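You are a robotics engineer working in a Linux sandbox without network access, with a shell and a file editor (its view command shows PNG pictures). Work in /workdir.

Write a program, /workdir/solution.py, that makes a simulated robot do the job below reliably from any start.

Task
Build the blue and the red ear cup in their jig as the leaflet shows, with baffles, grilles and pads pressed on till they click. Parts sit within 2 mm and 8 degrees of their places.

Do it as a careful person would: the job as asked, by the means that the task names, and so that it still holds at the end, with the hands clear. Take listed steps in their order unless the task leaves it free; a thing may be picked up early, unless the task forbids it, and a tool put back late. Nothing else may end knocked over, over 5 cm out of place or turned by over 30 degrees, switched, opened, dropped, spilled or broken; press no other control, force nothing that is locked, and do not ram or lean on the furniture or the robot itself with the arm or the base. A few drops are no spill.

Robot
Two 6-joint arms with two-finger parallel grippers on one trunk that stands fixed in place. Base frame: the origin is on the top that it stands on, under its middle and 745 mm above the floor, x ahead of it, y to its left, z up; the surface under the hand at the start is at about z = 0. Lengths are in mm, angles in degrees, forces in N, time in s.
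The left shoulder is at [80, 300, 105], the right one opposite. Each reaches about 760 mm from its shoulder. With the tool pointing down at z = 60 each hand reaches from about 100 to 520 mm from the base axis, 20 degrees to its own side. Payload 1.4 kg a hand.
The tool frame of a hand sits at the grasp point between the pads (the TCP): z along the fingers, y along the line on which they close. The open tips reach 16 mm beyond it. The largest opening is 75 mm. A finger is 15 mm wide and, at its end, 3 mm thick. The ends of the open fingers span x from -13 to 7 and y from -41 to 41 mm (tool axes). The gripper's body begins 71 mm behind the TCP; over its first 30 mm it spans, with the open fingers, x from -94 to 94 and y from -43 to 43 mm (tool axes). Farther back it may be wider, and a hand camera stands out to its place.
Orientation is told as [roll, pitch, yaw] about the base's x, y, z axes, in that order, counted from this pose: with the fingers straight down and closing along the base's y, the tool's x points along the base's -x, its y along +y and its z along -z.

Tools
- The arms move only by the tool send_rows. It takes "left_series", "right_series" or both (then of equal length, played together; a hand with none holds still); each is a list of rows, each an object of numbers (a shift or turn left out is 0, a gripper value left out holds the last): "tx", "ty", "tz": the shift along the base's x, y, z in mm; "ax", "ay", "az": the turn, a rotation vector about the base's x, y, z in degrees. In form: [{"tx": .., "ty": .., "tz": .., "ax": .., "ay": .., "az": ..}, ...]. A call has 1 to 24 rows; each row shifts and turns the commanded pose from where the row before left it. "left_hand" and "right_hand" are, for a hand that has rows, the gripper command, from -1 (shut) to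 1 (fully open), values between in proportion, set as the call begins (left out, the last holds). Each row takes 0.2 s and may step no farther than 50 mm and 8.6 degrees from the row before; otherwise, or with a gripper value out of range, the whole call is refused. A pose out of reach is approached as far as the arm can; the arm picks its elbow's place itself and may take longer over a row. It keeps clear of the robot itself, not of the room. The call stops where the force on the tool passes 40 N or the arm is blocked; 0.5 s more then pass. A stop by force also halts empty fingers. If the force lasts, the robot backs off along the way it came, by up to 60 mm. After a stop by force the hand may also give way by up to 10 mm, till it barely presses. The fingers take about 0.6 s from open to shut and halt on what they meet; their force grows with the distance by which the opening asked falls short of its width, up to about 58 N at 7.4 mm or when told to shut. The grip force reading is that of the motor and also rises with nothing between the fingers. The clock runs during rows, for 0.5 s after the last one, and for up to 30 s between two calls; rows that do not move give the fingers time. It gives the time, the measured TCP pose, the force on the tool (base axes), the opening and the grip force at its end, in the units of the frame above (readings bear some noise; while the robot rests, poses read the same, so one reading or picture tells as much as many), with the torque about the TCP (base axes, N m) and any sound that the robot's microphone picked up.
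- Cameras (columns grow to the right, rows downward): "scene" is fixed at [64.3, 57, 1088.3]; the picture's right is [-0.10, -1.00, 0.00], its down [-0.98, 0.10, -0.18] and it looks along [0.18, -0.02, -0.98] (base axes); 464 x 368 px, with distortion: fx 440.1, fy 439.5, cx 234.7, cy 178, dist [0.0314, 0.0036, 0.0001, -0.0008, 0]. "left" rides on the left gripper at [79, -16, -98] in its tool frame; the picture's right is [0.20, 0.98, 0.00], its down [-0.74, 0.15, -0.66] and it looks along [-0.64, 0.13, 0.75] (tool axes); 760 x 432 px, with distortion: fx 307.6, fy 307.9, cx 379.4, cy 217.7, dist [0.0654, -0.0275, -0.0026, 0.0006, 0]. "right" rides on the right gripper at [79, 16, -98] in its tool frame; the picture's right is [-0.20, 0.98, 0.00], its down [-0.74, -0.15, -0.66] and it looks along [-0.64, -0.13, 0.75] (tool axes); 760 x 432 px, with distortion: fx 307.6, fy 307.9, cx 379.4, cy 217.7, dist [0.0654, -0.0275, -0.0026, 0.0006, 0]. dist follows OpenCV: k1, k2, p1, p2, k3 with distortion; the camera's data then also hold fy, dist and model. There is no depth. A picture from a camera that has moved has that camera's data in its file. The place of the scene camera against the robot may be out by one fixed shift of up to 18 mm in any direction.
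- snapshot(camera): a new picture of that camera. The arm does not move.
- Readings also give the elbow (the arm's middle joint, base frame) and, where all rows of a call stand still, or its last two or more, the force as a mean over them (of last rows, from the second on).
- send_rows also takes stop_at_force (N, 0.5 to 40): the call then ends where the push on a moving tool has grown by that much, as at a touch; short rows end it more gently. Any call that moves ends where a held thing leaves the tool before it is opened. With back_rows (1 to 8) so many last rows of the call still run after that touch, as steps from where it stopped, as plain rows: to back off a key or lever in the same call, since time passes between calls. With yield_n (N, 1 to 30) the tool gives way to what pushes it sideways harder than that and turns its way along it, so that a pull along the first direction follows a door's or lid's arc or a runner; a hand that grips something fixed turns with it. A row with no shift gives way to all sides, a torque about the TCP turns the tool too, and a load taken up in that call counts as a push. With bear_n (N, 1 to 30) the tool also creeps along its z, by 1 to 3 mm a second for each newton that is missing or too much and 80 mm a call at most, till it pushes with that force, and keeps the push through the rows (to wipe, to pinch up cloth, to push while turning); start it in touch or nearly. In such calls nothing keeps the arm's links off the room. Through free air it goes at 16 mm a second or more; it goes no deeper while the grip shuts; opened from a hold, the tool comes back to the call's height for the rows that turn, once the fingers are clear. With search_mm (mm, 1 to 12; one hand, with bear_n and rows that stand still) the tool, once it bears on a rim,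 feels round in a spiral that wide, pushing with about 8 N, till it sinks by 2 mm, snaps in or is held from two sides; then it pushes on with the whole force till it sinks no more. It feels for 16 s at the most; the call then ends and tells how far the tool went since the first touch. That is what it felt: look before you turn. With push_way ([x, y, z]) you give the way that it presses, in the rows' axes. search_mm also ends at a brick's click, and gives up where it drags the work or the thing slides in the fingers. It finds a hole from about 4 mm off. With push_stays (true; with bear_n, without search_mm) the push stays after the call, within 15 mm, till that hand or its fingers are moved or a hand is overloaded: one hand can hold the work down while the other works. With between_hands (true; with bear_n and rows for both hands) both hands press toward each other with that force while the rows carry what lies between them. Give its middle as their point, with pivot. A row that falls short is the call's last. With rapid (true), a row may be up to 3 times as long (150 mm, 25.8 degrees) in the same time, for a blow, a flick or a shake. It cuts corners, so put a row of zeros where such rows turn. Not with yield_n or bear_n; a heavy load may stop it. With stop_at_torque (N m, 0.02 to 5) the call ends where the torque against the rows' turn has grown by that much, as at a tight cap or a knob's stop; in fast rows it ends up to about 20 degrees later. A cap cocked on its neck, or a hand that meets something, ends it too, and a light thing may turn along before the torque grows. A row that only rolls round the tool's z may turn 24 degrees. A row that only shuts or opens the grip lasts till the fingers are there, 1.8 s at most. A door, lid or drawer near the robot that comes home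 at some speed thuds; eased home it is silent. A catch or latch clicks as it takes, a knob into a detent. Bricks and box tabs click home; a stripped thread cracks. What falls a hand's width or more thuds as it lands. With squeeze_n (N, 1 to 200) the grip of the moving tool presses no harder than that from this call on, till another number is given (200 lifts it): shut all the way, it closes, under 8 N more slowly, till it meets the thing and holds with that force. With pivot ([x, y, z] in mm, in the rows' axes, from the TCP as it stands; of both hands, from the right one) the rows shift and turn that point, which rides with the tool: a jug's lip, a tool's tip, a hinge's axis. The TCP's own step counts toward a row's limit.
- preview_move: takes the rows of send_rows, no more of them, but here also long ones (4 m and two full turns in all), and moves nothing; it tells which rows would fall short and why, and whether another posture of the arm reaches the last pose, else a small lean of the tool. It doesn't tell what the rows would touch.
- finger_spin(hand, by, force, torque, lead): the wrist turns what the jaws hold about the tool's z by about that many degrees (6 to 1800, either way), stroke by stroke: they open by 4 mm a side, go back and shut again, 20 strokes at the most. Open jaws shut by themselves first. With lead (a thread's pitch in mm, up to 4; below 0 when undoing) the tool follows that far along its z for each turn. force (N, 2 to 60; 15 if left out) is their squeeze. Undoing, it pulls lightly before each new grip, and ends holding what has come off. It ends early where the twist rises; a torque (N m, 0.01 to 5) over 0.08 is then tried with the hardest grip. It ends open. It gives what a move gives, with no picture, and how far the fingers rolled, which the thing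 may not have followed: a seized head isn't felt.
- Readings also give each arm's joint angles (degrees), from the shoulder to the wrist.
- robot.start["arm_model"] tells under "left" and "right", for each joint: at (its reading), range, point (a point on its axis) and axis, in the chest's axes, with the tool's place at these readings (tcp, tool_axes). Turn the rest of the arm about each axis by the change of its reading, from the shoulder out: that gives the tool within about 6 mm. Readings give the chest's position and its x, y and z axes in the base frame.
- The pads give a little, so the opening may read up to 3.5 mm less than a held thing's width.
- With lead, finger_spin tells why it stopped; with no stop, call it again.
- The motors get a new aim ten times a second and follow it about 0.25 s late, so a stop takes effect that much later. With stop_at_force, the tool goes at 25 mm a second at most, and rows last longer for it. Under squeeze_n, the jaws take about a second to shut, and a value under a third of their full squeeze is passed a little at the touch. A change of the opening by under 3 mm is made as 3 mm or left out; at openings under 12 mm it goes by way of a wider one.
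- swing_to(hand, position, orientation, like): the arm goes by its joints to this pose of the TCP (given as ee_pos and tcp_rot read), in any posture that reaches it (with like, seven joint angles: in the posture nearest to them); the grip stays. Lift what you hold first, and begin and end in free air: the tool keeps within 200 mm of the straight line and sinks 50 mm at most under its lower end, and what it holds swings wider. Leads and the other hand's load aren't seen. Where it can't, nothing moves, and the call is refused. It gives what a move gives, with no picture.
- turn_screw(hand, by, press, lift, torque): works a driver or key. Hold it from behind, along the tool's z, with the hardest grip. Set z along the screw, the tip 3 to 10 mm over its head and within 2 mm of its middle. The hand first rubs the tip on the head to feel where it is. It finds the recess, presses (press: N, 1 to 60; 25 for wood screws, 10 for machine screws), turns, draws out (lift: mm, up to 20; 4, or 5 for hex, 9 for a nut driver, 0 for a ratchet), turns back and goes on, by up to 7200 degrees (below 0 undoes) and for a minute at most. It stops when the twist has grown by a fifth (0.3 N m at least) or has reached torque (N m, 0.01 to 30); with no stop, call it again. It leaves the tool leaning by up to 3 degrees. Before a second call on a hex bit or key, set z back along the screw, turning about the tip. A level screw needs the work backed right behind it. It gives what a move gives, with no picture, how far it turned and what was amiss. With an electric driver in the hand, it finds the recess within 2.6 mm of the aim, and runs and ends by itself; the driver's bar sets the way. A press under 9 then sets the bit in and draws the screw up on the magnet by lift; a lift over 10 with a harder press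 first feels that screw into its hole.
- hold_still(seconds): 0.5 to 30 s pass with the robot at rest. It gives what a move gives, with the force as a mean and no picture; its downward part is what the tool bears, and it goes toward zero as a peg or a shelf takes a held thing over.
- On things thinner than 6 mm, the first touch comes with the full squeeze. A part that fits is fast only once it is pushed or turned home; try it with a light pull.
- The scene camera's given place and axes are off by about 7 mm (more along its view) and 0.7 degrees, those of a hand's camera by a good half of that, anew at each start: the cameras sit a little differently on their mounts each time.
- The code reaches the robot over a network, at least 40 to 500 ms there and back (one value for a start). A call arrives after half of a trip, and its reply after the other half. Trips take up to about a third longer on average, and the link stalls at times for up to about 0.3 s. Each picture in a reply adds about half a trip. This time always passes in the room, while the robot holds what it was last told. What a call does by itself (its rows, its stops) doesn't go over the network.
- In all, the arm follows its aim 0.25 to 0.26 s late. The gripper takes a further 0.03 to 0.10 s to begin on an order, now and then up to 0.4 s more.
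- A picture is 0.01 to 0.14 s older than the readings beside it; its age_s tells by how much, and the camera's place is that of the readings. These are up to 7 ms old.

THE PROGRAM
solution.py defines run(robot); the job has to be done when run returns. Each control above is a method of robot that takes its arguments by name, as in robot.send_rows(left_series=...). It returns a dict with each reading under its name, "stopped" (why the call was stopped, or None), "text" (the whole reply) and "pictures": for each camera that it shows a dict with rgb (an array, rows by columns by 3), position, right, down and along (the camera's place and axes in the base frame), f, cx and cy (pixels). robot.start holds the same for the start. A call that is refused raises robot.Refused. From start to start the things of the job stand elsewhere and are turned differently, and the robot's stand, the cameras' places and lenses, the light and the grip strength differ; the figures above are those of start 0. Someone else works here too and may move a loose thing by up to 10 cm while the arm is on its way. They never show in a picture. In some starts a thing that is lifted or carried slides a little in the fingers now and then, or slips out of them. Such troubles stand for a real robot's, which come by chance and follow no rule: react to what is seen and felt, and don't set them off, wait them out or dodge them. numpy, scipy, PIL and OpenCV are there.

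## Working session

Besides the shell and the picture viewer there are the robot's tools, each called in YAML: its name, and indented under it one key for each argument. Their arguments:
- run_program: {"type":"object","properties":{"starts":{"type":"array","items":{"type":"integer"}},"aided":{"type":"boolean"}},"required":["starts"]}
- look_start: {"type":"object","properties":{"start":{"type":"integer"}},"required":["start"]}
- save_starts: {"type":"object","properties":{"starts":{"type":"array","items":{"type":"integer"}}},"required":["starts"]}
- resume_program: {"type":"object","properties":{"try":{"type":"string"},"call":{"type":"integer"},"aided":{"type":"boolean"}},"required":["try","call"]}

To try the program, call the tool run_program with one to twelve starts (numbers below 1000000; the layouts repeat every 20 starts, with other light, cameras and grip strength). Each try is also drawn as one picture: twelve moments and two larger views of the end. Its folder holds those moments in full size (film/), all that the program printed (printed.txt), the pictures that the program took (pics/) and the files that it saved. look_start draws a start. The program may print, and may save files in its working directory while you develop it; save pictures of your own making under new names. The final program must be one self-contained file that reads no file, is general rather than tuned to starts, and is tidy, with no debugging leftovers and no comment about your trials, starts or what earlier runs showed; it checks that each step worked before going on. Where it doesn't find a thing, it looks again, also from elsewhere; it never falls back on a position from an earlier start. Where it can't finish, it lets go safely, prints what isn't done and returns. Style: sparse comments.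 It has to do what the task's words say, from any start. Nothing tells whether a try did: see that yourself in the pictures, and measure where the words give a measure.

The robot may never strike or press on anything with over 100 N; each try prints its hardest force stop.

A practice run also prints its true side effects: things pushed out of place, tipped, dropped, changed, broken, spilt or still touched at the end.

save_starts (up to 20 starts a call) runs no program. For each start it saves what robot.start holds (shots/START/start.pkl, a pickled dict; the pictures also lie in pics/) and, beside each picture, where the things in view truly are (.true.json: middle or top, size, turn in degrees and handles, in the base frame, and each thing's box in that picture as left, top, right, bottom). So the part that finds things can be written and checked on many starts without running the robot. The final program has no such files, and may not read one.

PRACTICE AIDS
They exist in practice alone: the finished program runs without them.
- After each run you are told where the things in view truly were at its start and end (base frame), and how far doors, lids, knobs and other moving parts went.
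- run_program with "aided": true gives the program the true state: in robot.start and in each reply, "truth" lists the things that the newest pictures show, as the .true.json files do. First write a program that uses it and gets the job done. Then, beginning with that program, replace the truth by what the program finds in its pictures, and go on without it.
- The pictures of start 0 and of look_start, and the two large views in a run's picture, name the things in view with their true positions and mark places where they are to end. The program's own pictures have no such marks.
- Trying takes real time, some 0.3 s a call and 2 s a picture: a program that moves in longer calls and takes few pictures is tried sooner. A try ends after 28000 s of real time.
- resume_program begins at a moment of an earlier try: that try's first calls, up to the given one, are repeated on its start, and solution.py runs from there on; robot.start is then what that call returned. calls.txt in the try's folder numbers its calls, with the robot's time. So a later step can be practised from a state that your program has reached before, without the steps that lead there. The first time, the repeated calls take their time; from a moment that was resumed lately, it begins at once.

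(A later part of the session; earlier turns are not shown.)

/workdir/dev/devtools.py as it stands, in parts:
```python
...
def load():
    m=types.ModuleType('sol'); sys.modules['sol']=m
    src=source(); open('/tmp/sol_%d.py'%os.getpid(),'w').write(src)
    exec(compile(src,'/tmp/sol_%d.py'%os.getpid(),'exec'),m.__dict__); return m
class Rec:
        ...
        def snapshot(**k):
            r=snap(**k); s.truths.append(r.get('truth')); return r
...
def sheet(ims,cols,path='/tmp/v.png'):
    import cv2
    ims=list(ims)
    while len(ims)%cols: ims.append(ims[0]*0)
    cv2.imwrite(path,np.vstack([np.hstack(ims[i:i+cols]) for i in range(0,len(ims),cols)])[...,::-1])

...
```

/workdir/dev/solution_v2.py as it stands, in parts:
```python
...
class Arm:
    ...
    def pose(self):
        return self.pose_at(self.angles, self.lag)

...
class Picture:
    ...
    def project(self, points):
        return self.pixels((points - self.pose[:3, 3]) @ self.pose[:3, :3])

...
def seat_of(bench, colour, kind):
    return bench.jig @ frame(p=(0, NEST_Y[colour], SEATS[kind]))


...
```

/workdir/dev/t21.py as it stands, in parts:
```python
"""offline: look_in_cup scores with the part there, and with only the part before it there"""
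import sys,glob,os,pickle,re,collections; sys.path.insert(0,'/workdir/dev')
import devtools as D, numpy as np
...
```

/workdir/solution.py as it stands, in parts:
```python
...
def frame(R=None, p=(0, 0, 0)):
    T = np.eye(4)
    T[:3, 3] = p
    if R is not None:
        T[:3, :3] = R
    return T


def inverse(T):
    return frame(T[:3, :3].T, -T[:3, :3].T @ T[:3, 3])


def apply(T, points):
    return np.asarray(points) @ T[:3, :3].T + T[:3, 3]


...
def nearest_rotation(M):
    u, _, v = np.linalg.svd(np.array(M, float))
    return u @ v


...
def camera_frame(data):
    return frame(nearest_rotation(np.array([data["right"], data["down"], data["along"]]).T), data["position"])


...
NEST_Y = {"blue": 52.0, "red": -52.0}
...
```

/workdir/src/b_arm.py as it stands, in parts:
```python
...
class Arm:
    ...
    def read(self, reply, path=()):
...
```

```bash
cd /workdir; cmp solution.py dev/solution_v2.py && echo same; cat > dev/hidden.py <<'EOF'
"""the last picture of each insertion in unaided tries, cropped round the cup"""
import sys,glob,os,json,pickle; sys.path.insert(0,'/workdir/dev')
import devtools as D, numpy as np, cv2
m=D.load()
def mount(side):
    s=1 if side=='left' else -1
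    return m.frame(m.nearest_rotation(np.array([[.2*s,.98,0],[-.74,.15*s,-.66],[-.64,.13*s,.75]]).T),(79,-16*s,-98))
JIG={0:(296,-35),1:(297,-85),2:(296,-35),3:(297,15),4:(296,65),5:(296,65),6:(296,-85),7:(296,65),8:(296,15),9:(297,115),10:(296,-35),11:(297,65),12:(296,-135),13:(296,-36),14:(296,-35),15:(296,65),16:(296,-35),17:(246,65),18:(246,65),19:(296,-35)}
rows=[]; moments={}
for run in sorted(sum((glob.glob(f'/workdir/runs/{p}*') for p in sys.argv[2:]),[])):
    n=int(run.split('start')[-1]); jx,jy=JIG[n%20]; groups=[]
    for f in sorted(glob.glob(run+'/pics/*_[lr]*.json'),key=lambda f:int(os.path.basename(f).split('_')[0])):
        d=json.load(open(f)); side=f.split('_')[-1][:-5]; cam=m.camera_frame(d); tip=m.apply(cam@m.inverse(mount(side)),[0,0,16])
        for c,y in m.NEST_Y.items():
            if np.hypot(tip[0]-jx,tip[1]-jy-y)<28 and tip[2]<100:
                if not groups or groups[-1][0]!=c: groups.append((c,[]))
                groups[-1][1].append((f,d,cam))
    ims=[]
    for g in range(-12,-4):
        c,pics=groups[g]; f,d,cam=pics[-1]; im=cv2.imread(f[:-5]+'.png')[...,::-1]
        q=m.apply(m.inverse(cam),[jx,jy+m.NEST_Y[c],25]); px=q[:2]/q[2]*d['f']+[d['cx'],d['cy']]
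        r,g_,b=np.moveaxis(np.float32(im)/(np.float32(im).sum(-1,keepdims=True)+15),-1,0)
        mask=(b-r>.15)&(b>g_) if c=='blue' else r-g_>.25
        yy,xx=np.nonzero(mask)
        for rad in (110,85):
            k=np.hypot(xx-px[0],yy-px[1])<rad
            if k.sum()>50: px=np.array([xx[k].mean(),yy[k].mean()])
        size,h=150,78; k=size/2/h
        crop=cv2.warpAffine(np.ascontiguousarray(im),np.array([[k,0,size/2-k*px[0]],[0,k,size/2-k*px[1]]]),(size,size),flags=cv2.INTER_CUBIC)
        crop=((crop/255.)**.75*255).astype(np.uint8); call=os.path.basename(f).split('_')[0]
        cv2.putText(crop,f'{n} #{call}',(2,11),0,.4,(255,255,0),1); ims.append(crop)
        moments.setdefault(os.path.basename(run),[]).append(int(call))
    rows+=ims; print(os.path.basename(run),len(groups),moments[os.path.basename(run)])
D.sheet(rows,8,sys.argv[1])
EOF
python dev/hidden.py /tmp/h49.png 049; python dev/hidden.py /tmp/h50.png 050; cat runs/050_start135/printed.txt; grep -n -i "stop" runs/050_start135/calls.txt | head
```

```text
same
049_start122 14 [584, 626, 693, 786, 846, 893, 945, 999]
049_start123 14 [312, 367, 418, 501, 546, 594, 646, 699]
049_start124 15 [294, 347, 453, 514, 560, 607, 661, 723]
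049_start125 15 [414, 467, 517, 574, 625, 676, 729, 789]
049_start126 14 [386, 434, 498, 548, 603, 646, 700, 745]
049_start127 15 [298, 354, 404, 477, 523, 569, 622, 673]
049_start128 14 [368, 430, 481, 535, 584, 629, 680, 737]
049_start129 14 [436, 489, 539, 618, 666, 737, 793, 868]
049_start130 14 [411, 459, 510, 556, 606, 652, 705, 758]
049_start131 14 [376, 424, 474, 526, 573, 620, 679, 731]
050_start132 14 [417, 476, 519, 573, 634, 684, 757, 820]
050_start133 14 [458, 510, 553, 602, 648, 701, 758, 838]
050_start134 14 [324, 383, 584, 635, 685, 734, 1007, 1067]
050_start135 15 [435, 503, 560, 642, 701, 766, 821, 874]
050_start136 14 [331, 376, 433, 482, 534, 590, 702, 757]
050_start137 14 [350, 398, 452, 510, 560, 602, 1524, 1575]
050_start138 15 [380, 581, 630, 690, 744, 790, 913, 963]
050_start139 14 [322, 381, 425, 488, 536, 588, 690, 806]
050_start140 14 [343, 455, 501, 548, 595, 647, 715, 771]
050_start141 14 [362, 412, 470, 515, 564, 608, 700, 745]
Both cups are built.
```

View /tmp/h50.png

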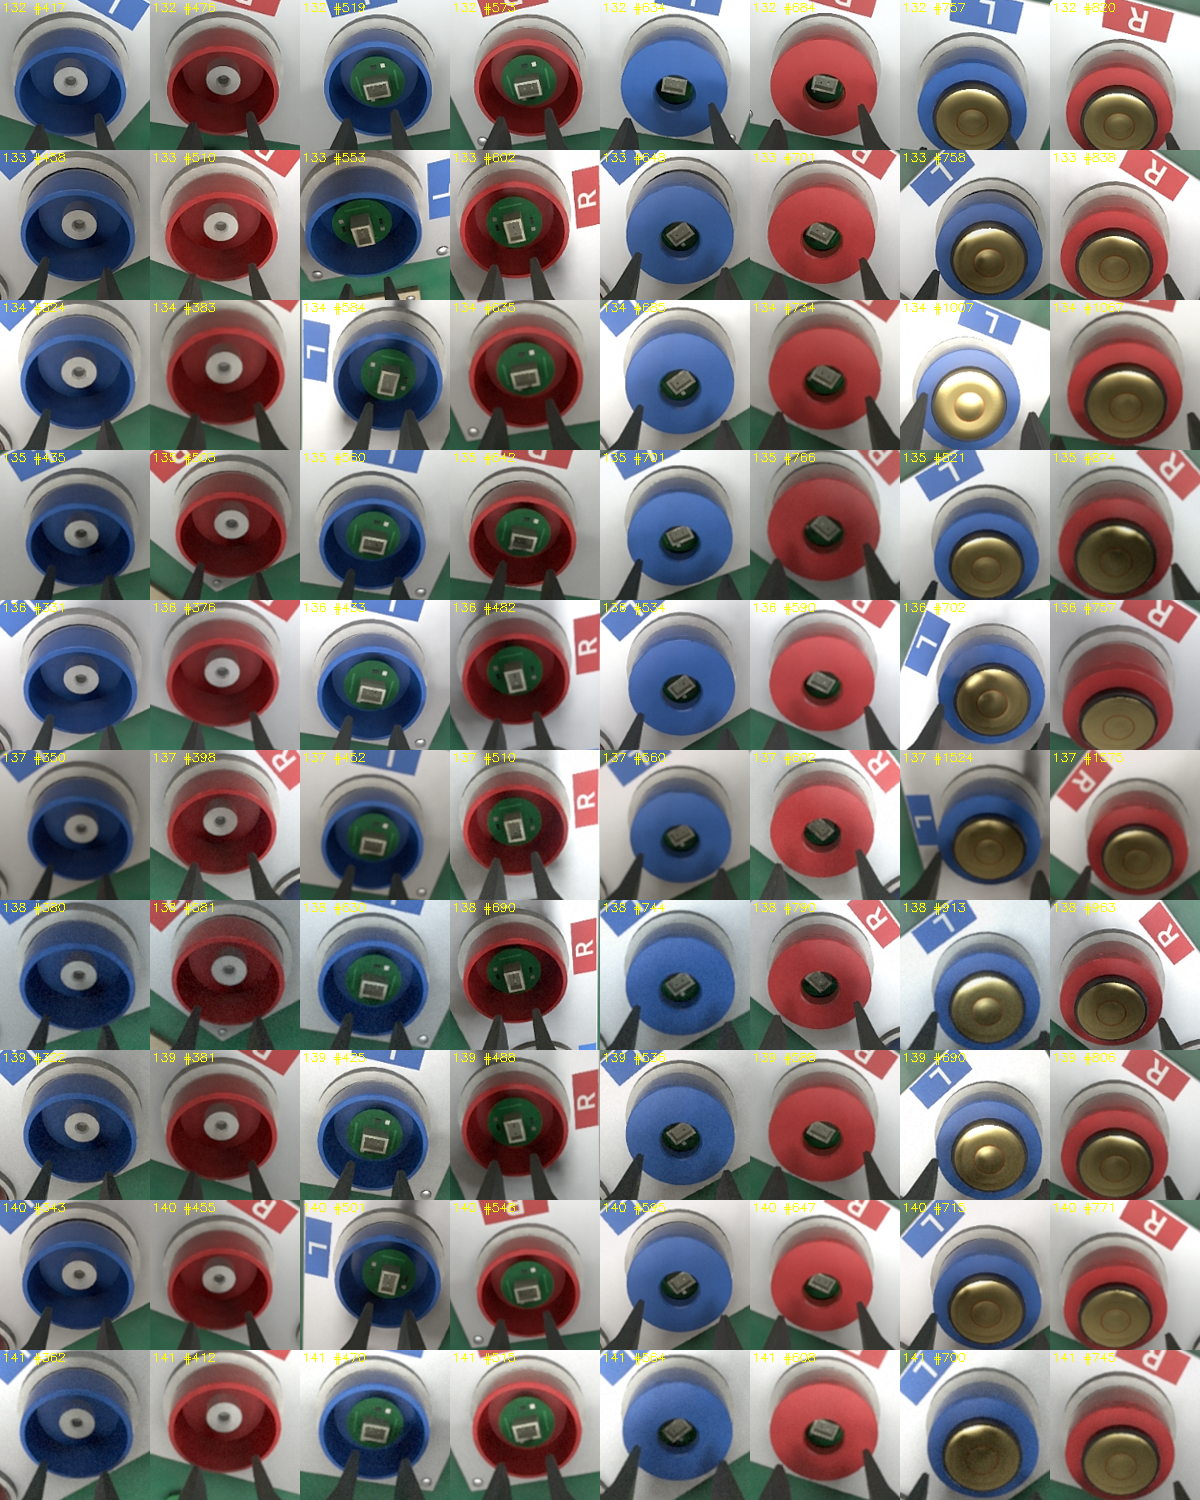

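View /tmp/h49.png

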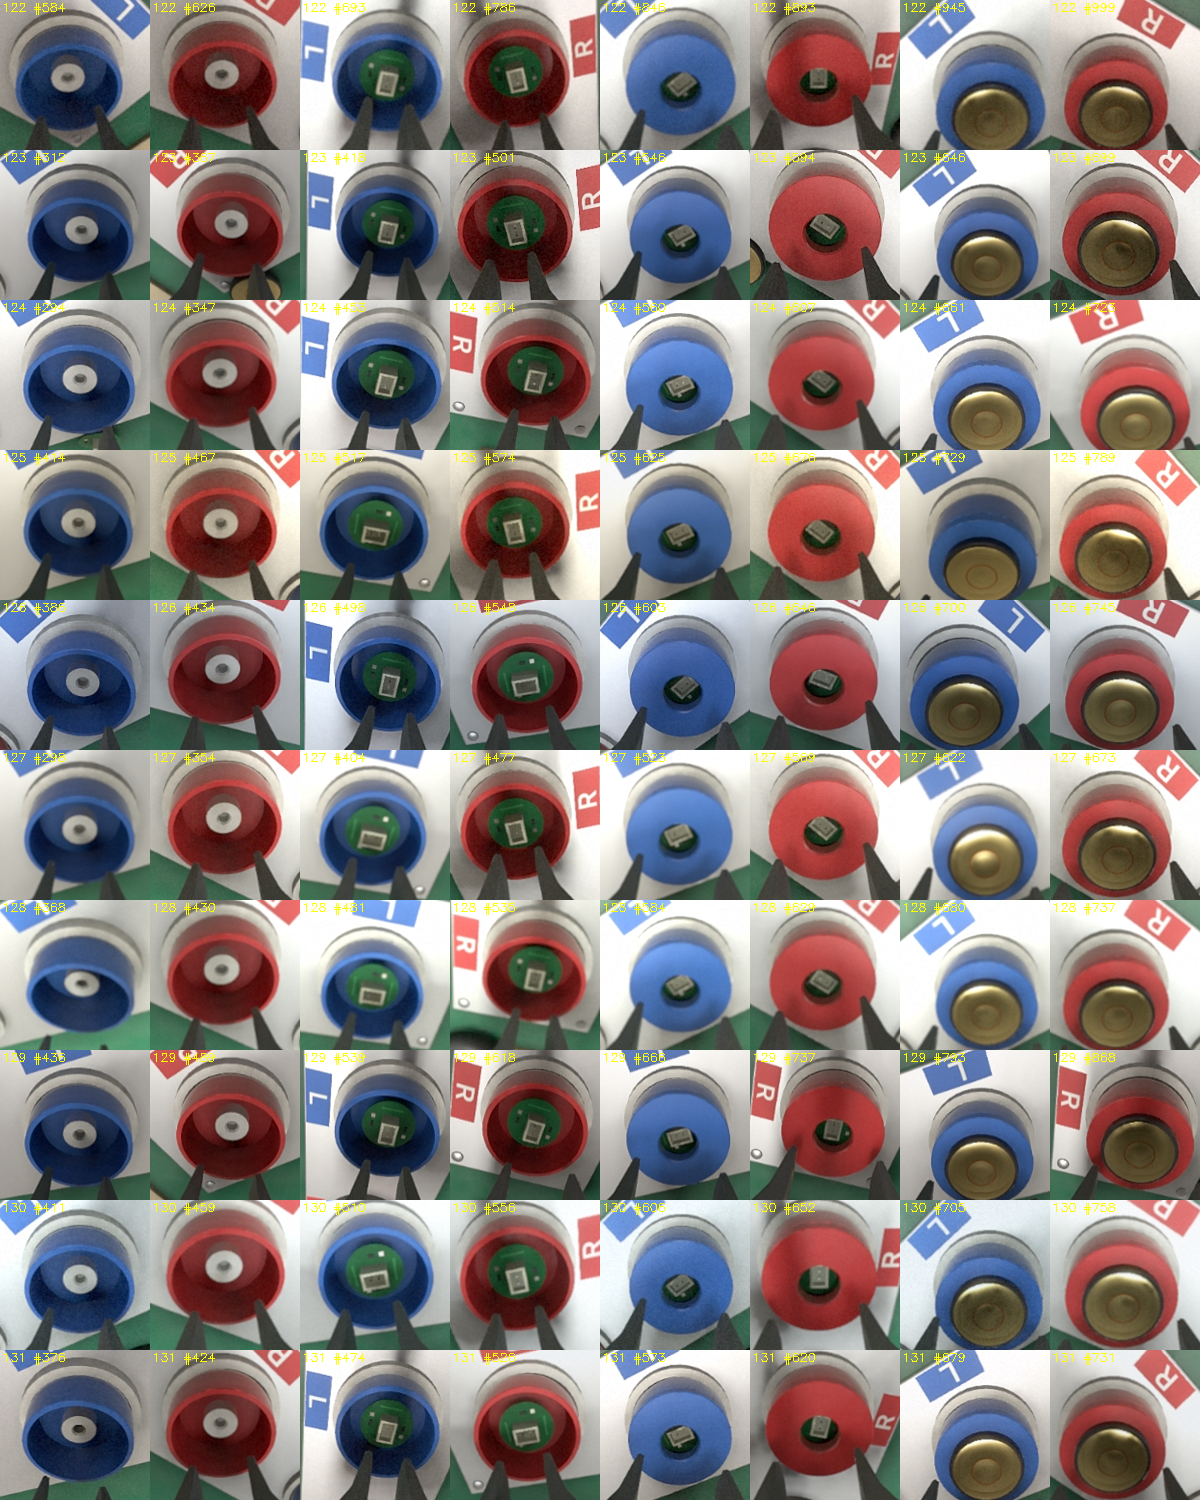

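```bash
cd /workdir; cat > solution.py <<'EOF'
def run(robot):
    seen = {}
    for truth in [robot.start.get("truth")] + [robot.snapshot(camera=c).get("truth") for c in ("left", "right", "scene")]:
        for t in truth or []:
            if t["name"] in ("round lamp board", "lamp lens", "cup shell"):
                seen[t["name"], tuple(t["centre"])] = t
    for t in seen.values():
        print(t["name"], t["centre"], "tilt", t["tilt"], "yaw", t["yaw"])
EOF
python - <<'EOF'
import re
for n,c in ((135,None),):
    L=open(f'/workdir/runs/050_start{n}/calls.txt').read().splitlines(); print(len(L)); print([l for l in L if len(l.split())>4][:5])
EOF
```

```text
1010
[]
```

resume_program:
  try: "050_start135"
  call: 766
  aided: true

```text
start 135: the program ran to its end; ended at 1015 s after 3 calls; force stops 1, the hardest at 40 N; side effects: none; picture: runs/051_start135/film.png
truly, at the start (base frame, mm): cup shell middle [282.0, 179.0, 18.0], turned 7.0 degrees; lamp lens middle [350.0, -58.0, 5.0], turned -98.0 degrees; round lamp board middle [421.0, 132.0, 7.0], turned -90.0 degrees; speaker driver middle [297.0, 107.0, 14.0], turned 25.0 degrees; cup shell middle [439.0, 44.0, 12.0], turned -41.0 degrees; lamp lens middle [357.0, 38.0, 9.0], turned 87.0 degrees; round lamp board middle [469.0, -34.0, 7.0], turned 136.0 degrees; speaker driver middle [289.0, -47.0, 10.0], turned 177.0 degrees; baffle ring middle [399.0, 410.0, 18.0], turned -90.0 degrees; speaker grille middle [317.0, 415.0, 16.0], turned -90.0 degrees; ear pad middle [358.0, 321.0, 14.0], turned -48.0 degrees; baffle ring middle [399.0, -280.0, 18.0], turned -90.0 degrees; speaker grille middle [317.0, -285.0, 16.0], turned -90.0 degrees; ear pad middle [462.0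, -188.0, 12.0], turned 97.0 degrees; small driver carton middle [657.0, -405.0, 50.0], turned -95.0 degrees; leaflet middle [613.0, 34.0, 133.0], turned -92.0 degrees
truly, at the end (base frame, mm): cup shell middle [296.0, 118.0, 20.0], turned 44.0 degrees; speaker driver middle [296.0, 118.0, 36.0], turned 33.0 degrees; cup shell middle [297.0, 14.0, 20.0], turned -2.0 degrees; round lamp board middle [296.0, 14.0, 21.0], turned -90.0 degrees; speaker driver middle [196.0, -51.0, 6.0], turned 145.0 degrees; baffle ring middle [296.0, 118.0, 33.0], turned -142.0 degrees; speaker grille middle [317.0, 415.0, 16.0], turned -90.0 degrees; ear pad middle [358.0, 321.0, 14.0], turned -48.0 degrees; baffle ring middle [297.0, 14.0, 33.0], turned -36.0 degrees; speaker grille middle [317.0, -285.0, 16.0], turned -90.0 degrees; ear pad middle [462.0, -188.0, 12.0], turned 97.0 degrees; leaflet middle [613.0, 34.0, 133.0], turned -92.0 degrees; small driver carton middle [657.0, -405.0, 50.0], turned -95.0 degrees
cup shell [296.0, 118.0, 20.0] tilt 0 yaw 44.0
lamp lens [296.0, 14.0, 14.0] tilt 0 yaw -88.0
round lamp board [296.0, 118.0, 21.0] tilt 0 yaw -90.0
cup shell [297.0, 14.0, 20.0] tilt 0 yaw -2.0
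lamp lens [296.0, 118.0, 14.0] tilt 0 yaw -166.0
round lamp board [296.0, 14.0, 21.0] tilt 0 yaw -90.0
```

```bash
cd /workdir; python - <<'EOF'
import glob,os
for run in sorted(glob.glob('runs/050_*')):
    L=[l.split() for l in open(run+'/calls.txt')]
    snaps=[int(l[0]) for l in L if l[3]=='snapshot']
    pics=sorted(int(os.path.basename(f).split('_')[0]) for f in glob.glob(run+'/pics/*.json') if not os.path.basename(f).startswith('000'))
    print(run,len(L),len(snaps),len(pics),snaps[:3],pics[:3],snaps[-2:],pics[-2:])
EOF
sed -n '755,770p' runs/050_start135/calls.txt
```

```text
runs/050_start132 1029 207 207 [7, 10, 13] [8, 12, 15] [1014, 1027] [1078, 1091]
runs/050_start133 993 189 189 [7, 10, 13] [8, 11, 15] [978, 991] [1036, 1049]
runs/050_start134 1209 193 193 [7, 10, 13] [8, 11, 15] [1194, 1207] [1252, 1265]
runs/050_start135 1010 201 201 [7, 10, 13] [8, 12, 15] [992, 1007] [1051, 1066]
runs/050_start136 906 185 185 [7, 10, 13] [8, 11, 15] [889, 904] [947, 962]
runs/050_start137 1720 180 180 [7, 10, 13] [8, 11, 15] [1703, 1717] [1761, 1775]
runs/050_start138 1101 204 204 [7, 10, 13] [8, 12, 15] [1084, 1098] [1145, 1160]
runs/050_start139 947 184 184 [7, 10, 13] [8, 11, 15] [931, 945] [985, 999]
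runs/050_start140 917 192 192 [7, 10, 13] [8, 11, 15] [901, 915] [957, 971]
runs/050_start141 938 191 191 [7, 10, 13] [8, 11, 15] [925, 936] [981, 993]
755 1000.6 s send_rows
756 1000.9 s snapshot
757 1002.3 s send_rows
758 1003.7 s send_rows
759 1005.0 s send_rows
760 1006.4 s send_rows
761 1007.7 s send_rows
762 1009.1 s send_rows
763 1009.3 s snapshot
764 1010.6 s send_rows
765 1012.1 s send_rows
766 1014.0 s send_rows
767 1014.2 s snapshot
768 1016.3 s preview_move
769 1019.7 s send_rows
770 1021.2 s send_rows
```

```bash
cd /workdir; python - <<'EOF'
import json
d=json.load(open('/workdir/shots/0/pics/000_scene.true.json'))
T=d if isinstance(d,list) else d['things']
print(type(d), list(d) if isinstance(d,dict) else '')
for t in T:
    if 'board' in t['name']: print(t)
print({t['name'] for t in T})
EOF
python dev/fin.py 045 048; cat dev/leaf.py | head -30
```

```text
<class 'dict'> ['time_s', 'things']
{'name': 'round lamp board', 'centre': [463.0, 285.0, 7.0], 'size': [30.0, 30.0, 14.0], 'yaw': 18.0, 'tilt': 0, 'foot_top_z': [0.0, 14.0], 'box': [126, 95, 131, 105]}
{'name': 'round lamp board', 'centre': [423.0, -203.0, 13.0], 'size': [30.0, 30.0, 14.0], 'yaw': -57.0, 'tilt': 0, 'foot_top_z': [6.0, 20.0], 'box': [317, 92, 329, 103]}
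{'baffle ring', 'lamp lens', 'cup shell', 'speaker driver', 'round lamp board', 'small driver carton', 'speaker grille', 'small pad carton', 'ear pad'}
045_start101 blue: sh le bo-90 ba dr gr pa | red: sh le bo-90 ba dr gr pa
045_start102 blue: sh le bo-88 ba dr gr pa | red: sh le bo-90 ba dr gr pa
045_start103 blue: sh le bo-89 ba dr gr pa | red: sh le bo-90 ba dr gr pa
045_start104 blue: sh le bo90 ba dr gr pa | red: sh le bo-90 ba dr gr pa
045_start105 blue: sh le bo-90 ba dr gr pa | red: sh le bo90 ba dr gr pa
045_start106 blue: sh le bo91 ba dr gr pa | red: sh le bo91 ba dr gr pa
045_start107 blue: sh le bo89 ba dr gr pa | red: sh le bo91 ba dr gr pa
045_start108 blue: sh le bo-90 ba dr gr pa | red: sh le bo90 ba dr gr pa
048_start117 blue: sh le | red: sh
048_start118 blue: sh le bo90 ba dr gr pa | red: sh le bo89 ba dr gr pa
048_start120 blue: sh le bo-88 ba dr gr pa | red: sh le bo-90 ba dr gr pa
048_start121 blue: sh le![-2.   1.   2.5]t33y-116.0 bo-90 ba dr gr pa upset {'lens': 161} | red: sh le bo-90 ba dr gr pa
import sys,pickle,glob; sys.path.insert(0,'/workdir/dev')
import devtools as D, numpy as np, cv2
m=D.load()
best=[]
for run in sys.argv[1:]:
    d=pickle.load(open(f'/workdir/runs/{run}/data.pkl','rb'))
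    L=[t for T in d['truths'] for t in T or [] if t['name']=='leaflet']
    c=np.array(L[0]['centre']); 
    for p in d['pics'][:50]:
        q=p.project(c+np.array([[0,y,z] for y in(-150,150) for z in(-100,100)])); ok=((q>0)&(q<[760,432])).all(1).mean()
        best.append((ok*p.scale_at(c),run,p.index,p.raw))
best.sort(key=lambda b:-b[0]); print([b[:3] for b in best[:4]])
cv2.imwrite('/tmp/v.png',np.vstack([cv2.resize(b[3][:300],None,fx=2,fy=2,interpolation=cv2.INTER_CUBIC) for b in best[:2]])[...,::-1])
```

```bash
cd /workdir; cp dev/solution_v2.py solution.py; python - <<'EOF'
import sys,pickle; sys.path.insert(0,'dev')
import devtools as D, numpy as np, cv2
m=D.load()
d=pickle.load(open('runs/048_start121/data.pkl','rb')); last=None
for i,T in enumerate(d['truths']):
    s=[(t['name'][:10],t['centre'],t['tilt'],t['yaw']) for t in T if t['name'] in('lamp lens','round lamp board') and np.hypot(t['centre'][0]-297,t['centre'][1]+33)<10]
    if s and s!=last and i>120: print(i,s); last=s
ims=[]
for run in ('045_start104','045_start105'):
    d=pickle.load(open(f'runs/{run}/data.pkl','rb'))
    S=[s for s in d['sights'] if s[1]=='board']
    for c in ('blue','red'):
        seat=m.seat_of(d['bench'],c,'board')[:3,3]
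        L=[s for s in S if np.linalg.norm((d['pics'][s[0]].pose@s[3])[:3,3]-seat)<2]
        p=d['pics'][L[-1][0]]; g=np.arange(-17,17,.1); u,v=np.meshgrid(g,g,indexing='ij')
        W=np.stack([seat[0]-u,seat[1]-v,0*u+seat[2]+6],-1); px=np.float32(p.project(W))
        im=cv2.remap(p.raw,px,None,cv2.INTER_CUBIC); im=((im/255.)**.6*255).astype(np.uint8)
        y=[t['yaw'] for t in d['truths'][p.index] if 'board' in t['name'] and np.hypot(*(t['centre']-seat)[:2])<5]
        cv2.putText(im,f'{c} {y}',(3,15),0,.5,(255,255,0),1); ims.append(im)
D.sheet(ims,4,'/tmp/b.png')
EOF
grep -n "pic 15[5-9]\|pic 16[0-2]\|FAKESLIP\|^step" runs/048_start121/log.txt | cut -c1-120 | tail -32; python dev/leaf.py 045_start101 045_start102 045_start103
```

```text
121 [('round lamp', [295.0, -33.0, 21.0], 0, -90.0), ('lamp lens', [296.0, -33.0, 14.0], 0, -123.0)]
144 [('round lamp', [296.0, -33.0, 21.0], 0, -90.0), ('lamp lens', [296.0, -33.0, 14.0], 0, -123.0)]
145 [('lamp lens', [296.0, -33.0, 14.0], 0, -123.0)]
161 [('lamp lens', [295.0, -33.0, 16.0], 31, -115.0)]
162 [('lamp lens', [295.0, -33.0, 16.0], 33, -116.0)]
189 [('lamp lens', [295.0, -32.0, 16.0], 33, -116.0)]
1516:  sight shell pic 159 agr 0.82 at [297.2 -33.   22.7] tilt 0.0 moved [ 0.2 -0.4 -0. ] TRUE [296.0, -33.0, 20.0] t0 
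1517:  sight grille pic 159 agr 0.63 at [296.6 -31.8  48.1] tilt 0.6 moved [-0.   0.   0.1] TRUE [294.0, -31.0, 49.0] t1
1518:  sight grille pic 159 agr 0.65 at [296.3 -31.2  48.7] tilt 1.3 moved [-0.4  0.6  0.7] TRUE [294.0, -31.0, 49.0] t1
1523:  pic 160 left
1524:  sight shell pic 160 agr 0.80 at [297.  -32.5  22.7] tilt 0.0 moved [-0.   0.2 -0. ] TRUE [296.0, -33.0, 20.0] t0 
1525:  sight grille pic 160 agr 0.58 at [297.3 -32.9  47.6] tilt 0.4 moved [-0.1 -0.1 -0. ] TRUE [295.0, -32.0, 49.0] t1
1526:  sight grille pic 160 agr 0.64 at [297.  -32.1  48.5] tilt 1.3 moved [-0.5  0.7  0.9] TRUE [295.0, -32.0, 49.0] t1
1527:  sight grille pic 160 agr 0.59 at [297.9 -33.6  46.4] tilt 0.9 moved [ 0.6 -0.7  2.7] TRUE [295.0, -32.0, 49.0] t1
1528:  sight grille pic 160 agr 0.48 at [296.4 -32.   46.2] tilt 12.0 moved [-0.5  0.1 -1.2] TRUE [295.0, -32.0, 49.0] t
1529:  sight grille pic 160 agr 0.58 at [299.  -34.3  48. ] tilt 8.2 moved [ 1.3 -1.   0.3] TRUE [295.0, -32.0, 49.0] t1
1530:  sight grille pic 160 agr 0.37 at [296.  -32.4  47.1] tilt 21.8 moved [-0.5 -0.9 -0.1] TRUE [295.0, -32.0, 49.0] t
1531:  sight grille pic 160 agr 0.28 at [297.8 -33.   46.3] tilt 23.4 moved [-0.6  1.1 -1.2] TRUE [295.0, -32.0, 49.0] t
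1532:  sight grille pic 160 agr 0.38 at [298.  -33.6  41.6] tilt 7.2 moved [ 0.1 -0.1  2. ] TRUE [295.0, -32.0, 49.0] t1
1533:  sight grille pic 160 agr 0.69 at [295.2 -30.8  51.5] tilt 3.3 moved [ 0.2 -0.3 -0.9] TRUE [295.0, -32.0, 49.0] t1
1534:  sight grille pic 160 agr 0.61 at [298.6 -34.4  45. ] tilt 2.3 moved [-1.2  0.8  2.2] TRUE [295.0, -32.0, 49.0] t1
1540:  pic 161 left
1542:  sight shell pic 161 agr 0.96 at [297.4 -33.   22.4] tilt 0.0 moved [ 0.4 -0.3 -0.3] TRUE [297.0, -33.0, 20.0] t0 
1543:  sight grille pic 161 agr 0.53 at [297.5 -33.2  41.8] tilt 0.1 moved [ 0.4 -0.5  1.2] TRUE [298.0, -33.0, 42.0] t0
1544:  sight grille pic 161 agr 0.53 at [297.2 -32.9  42.7] tilt 0.9 moved [ 0.1 -0.3  0.1] TRUE [298.0, -33.0, 42.0] t0
1545:  sight grille pic 161 agr 0.57 at [297.2 -33.   43.4] tilt 3.2 moved [-0.2  0.1 -0.6] TRUE [298.0, -33.0, 42.0] t0
1572:  pic 162 left
1574:  sight shell pic 162 agr 0.75 at [297.4 -32.8  22.5] tilt 0.0 moved [ 0.3 -0.2 -0.3] TRUE [297.0, -33.0, 20.0] t0 
1575:  sight grille pic 162 agr 0.52 at [297.3 -32.8  40.4] tilt 0.1 moved [ 0.3 -0.1 -0.3] TRUE [297.0, -33.0, 41.0] t0
1576:  sight grille pic 162 agr 0.61 at [297.3 -33.2  41.9] tilt 1.2 moved [ 0.2 -0.6 -0.7] TRUE [297.0, -33.0, 41.0] t0
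1577:  sight grille pic 162 agr 0.72 at [298.2 -33.6  40.2] tilt 1.0 moved [ 0.7 -0.5 -1.7] TRUE [297.0, -33.0, 41.0] t0
1579:step grille red call 764
1607:[898] FAKESLIP grille lift [319.6, -431.4, 47.9]
1612:step grille red call 787
1721:step pad blue call 845
1743:[974] FAKESLIP pad lift [500.1, 215.6, 46.6]
1748:step pad blue call 863
1869:step pad red call 926
[(np.float64(1.4268452555123285), '045_start101', 43), (np.float64(0.8163362714137332), '045_start101', 22), (np.float64(0.7233864309724022), '045_start102', 40), (np.float64(0.6976610690374677), '045_start101', 25)]
```

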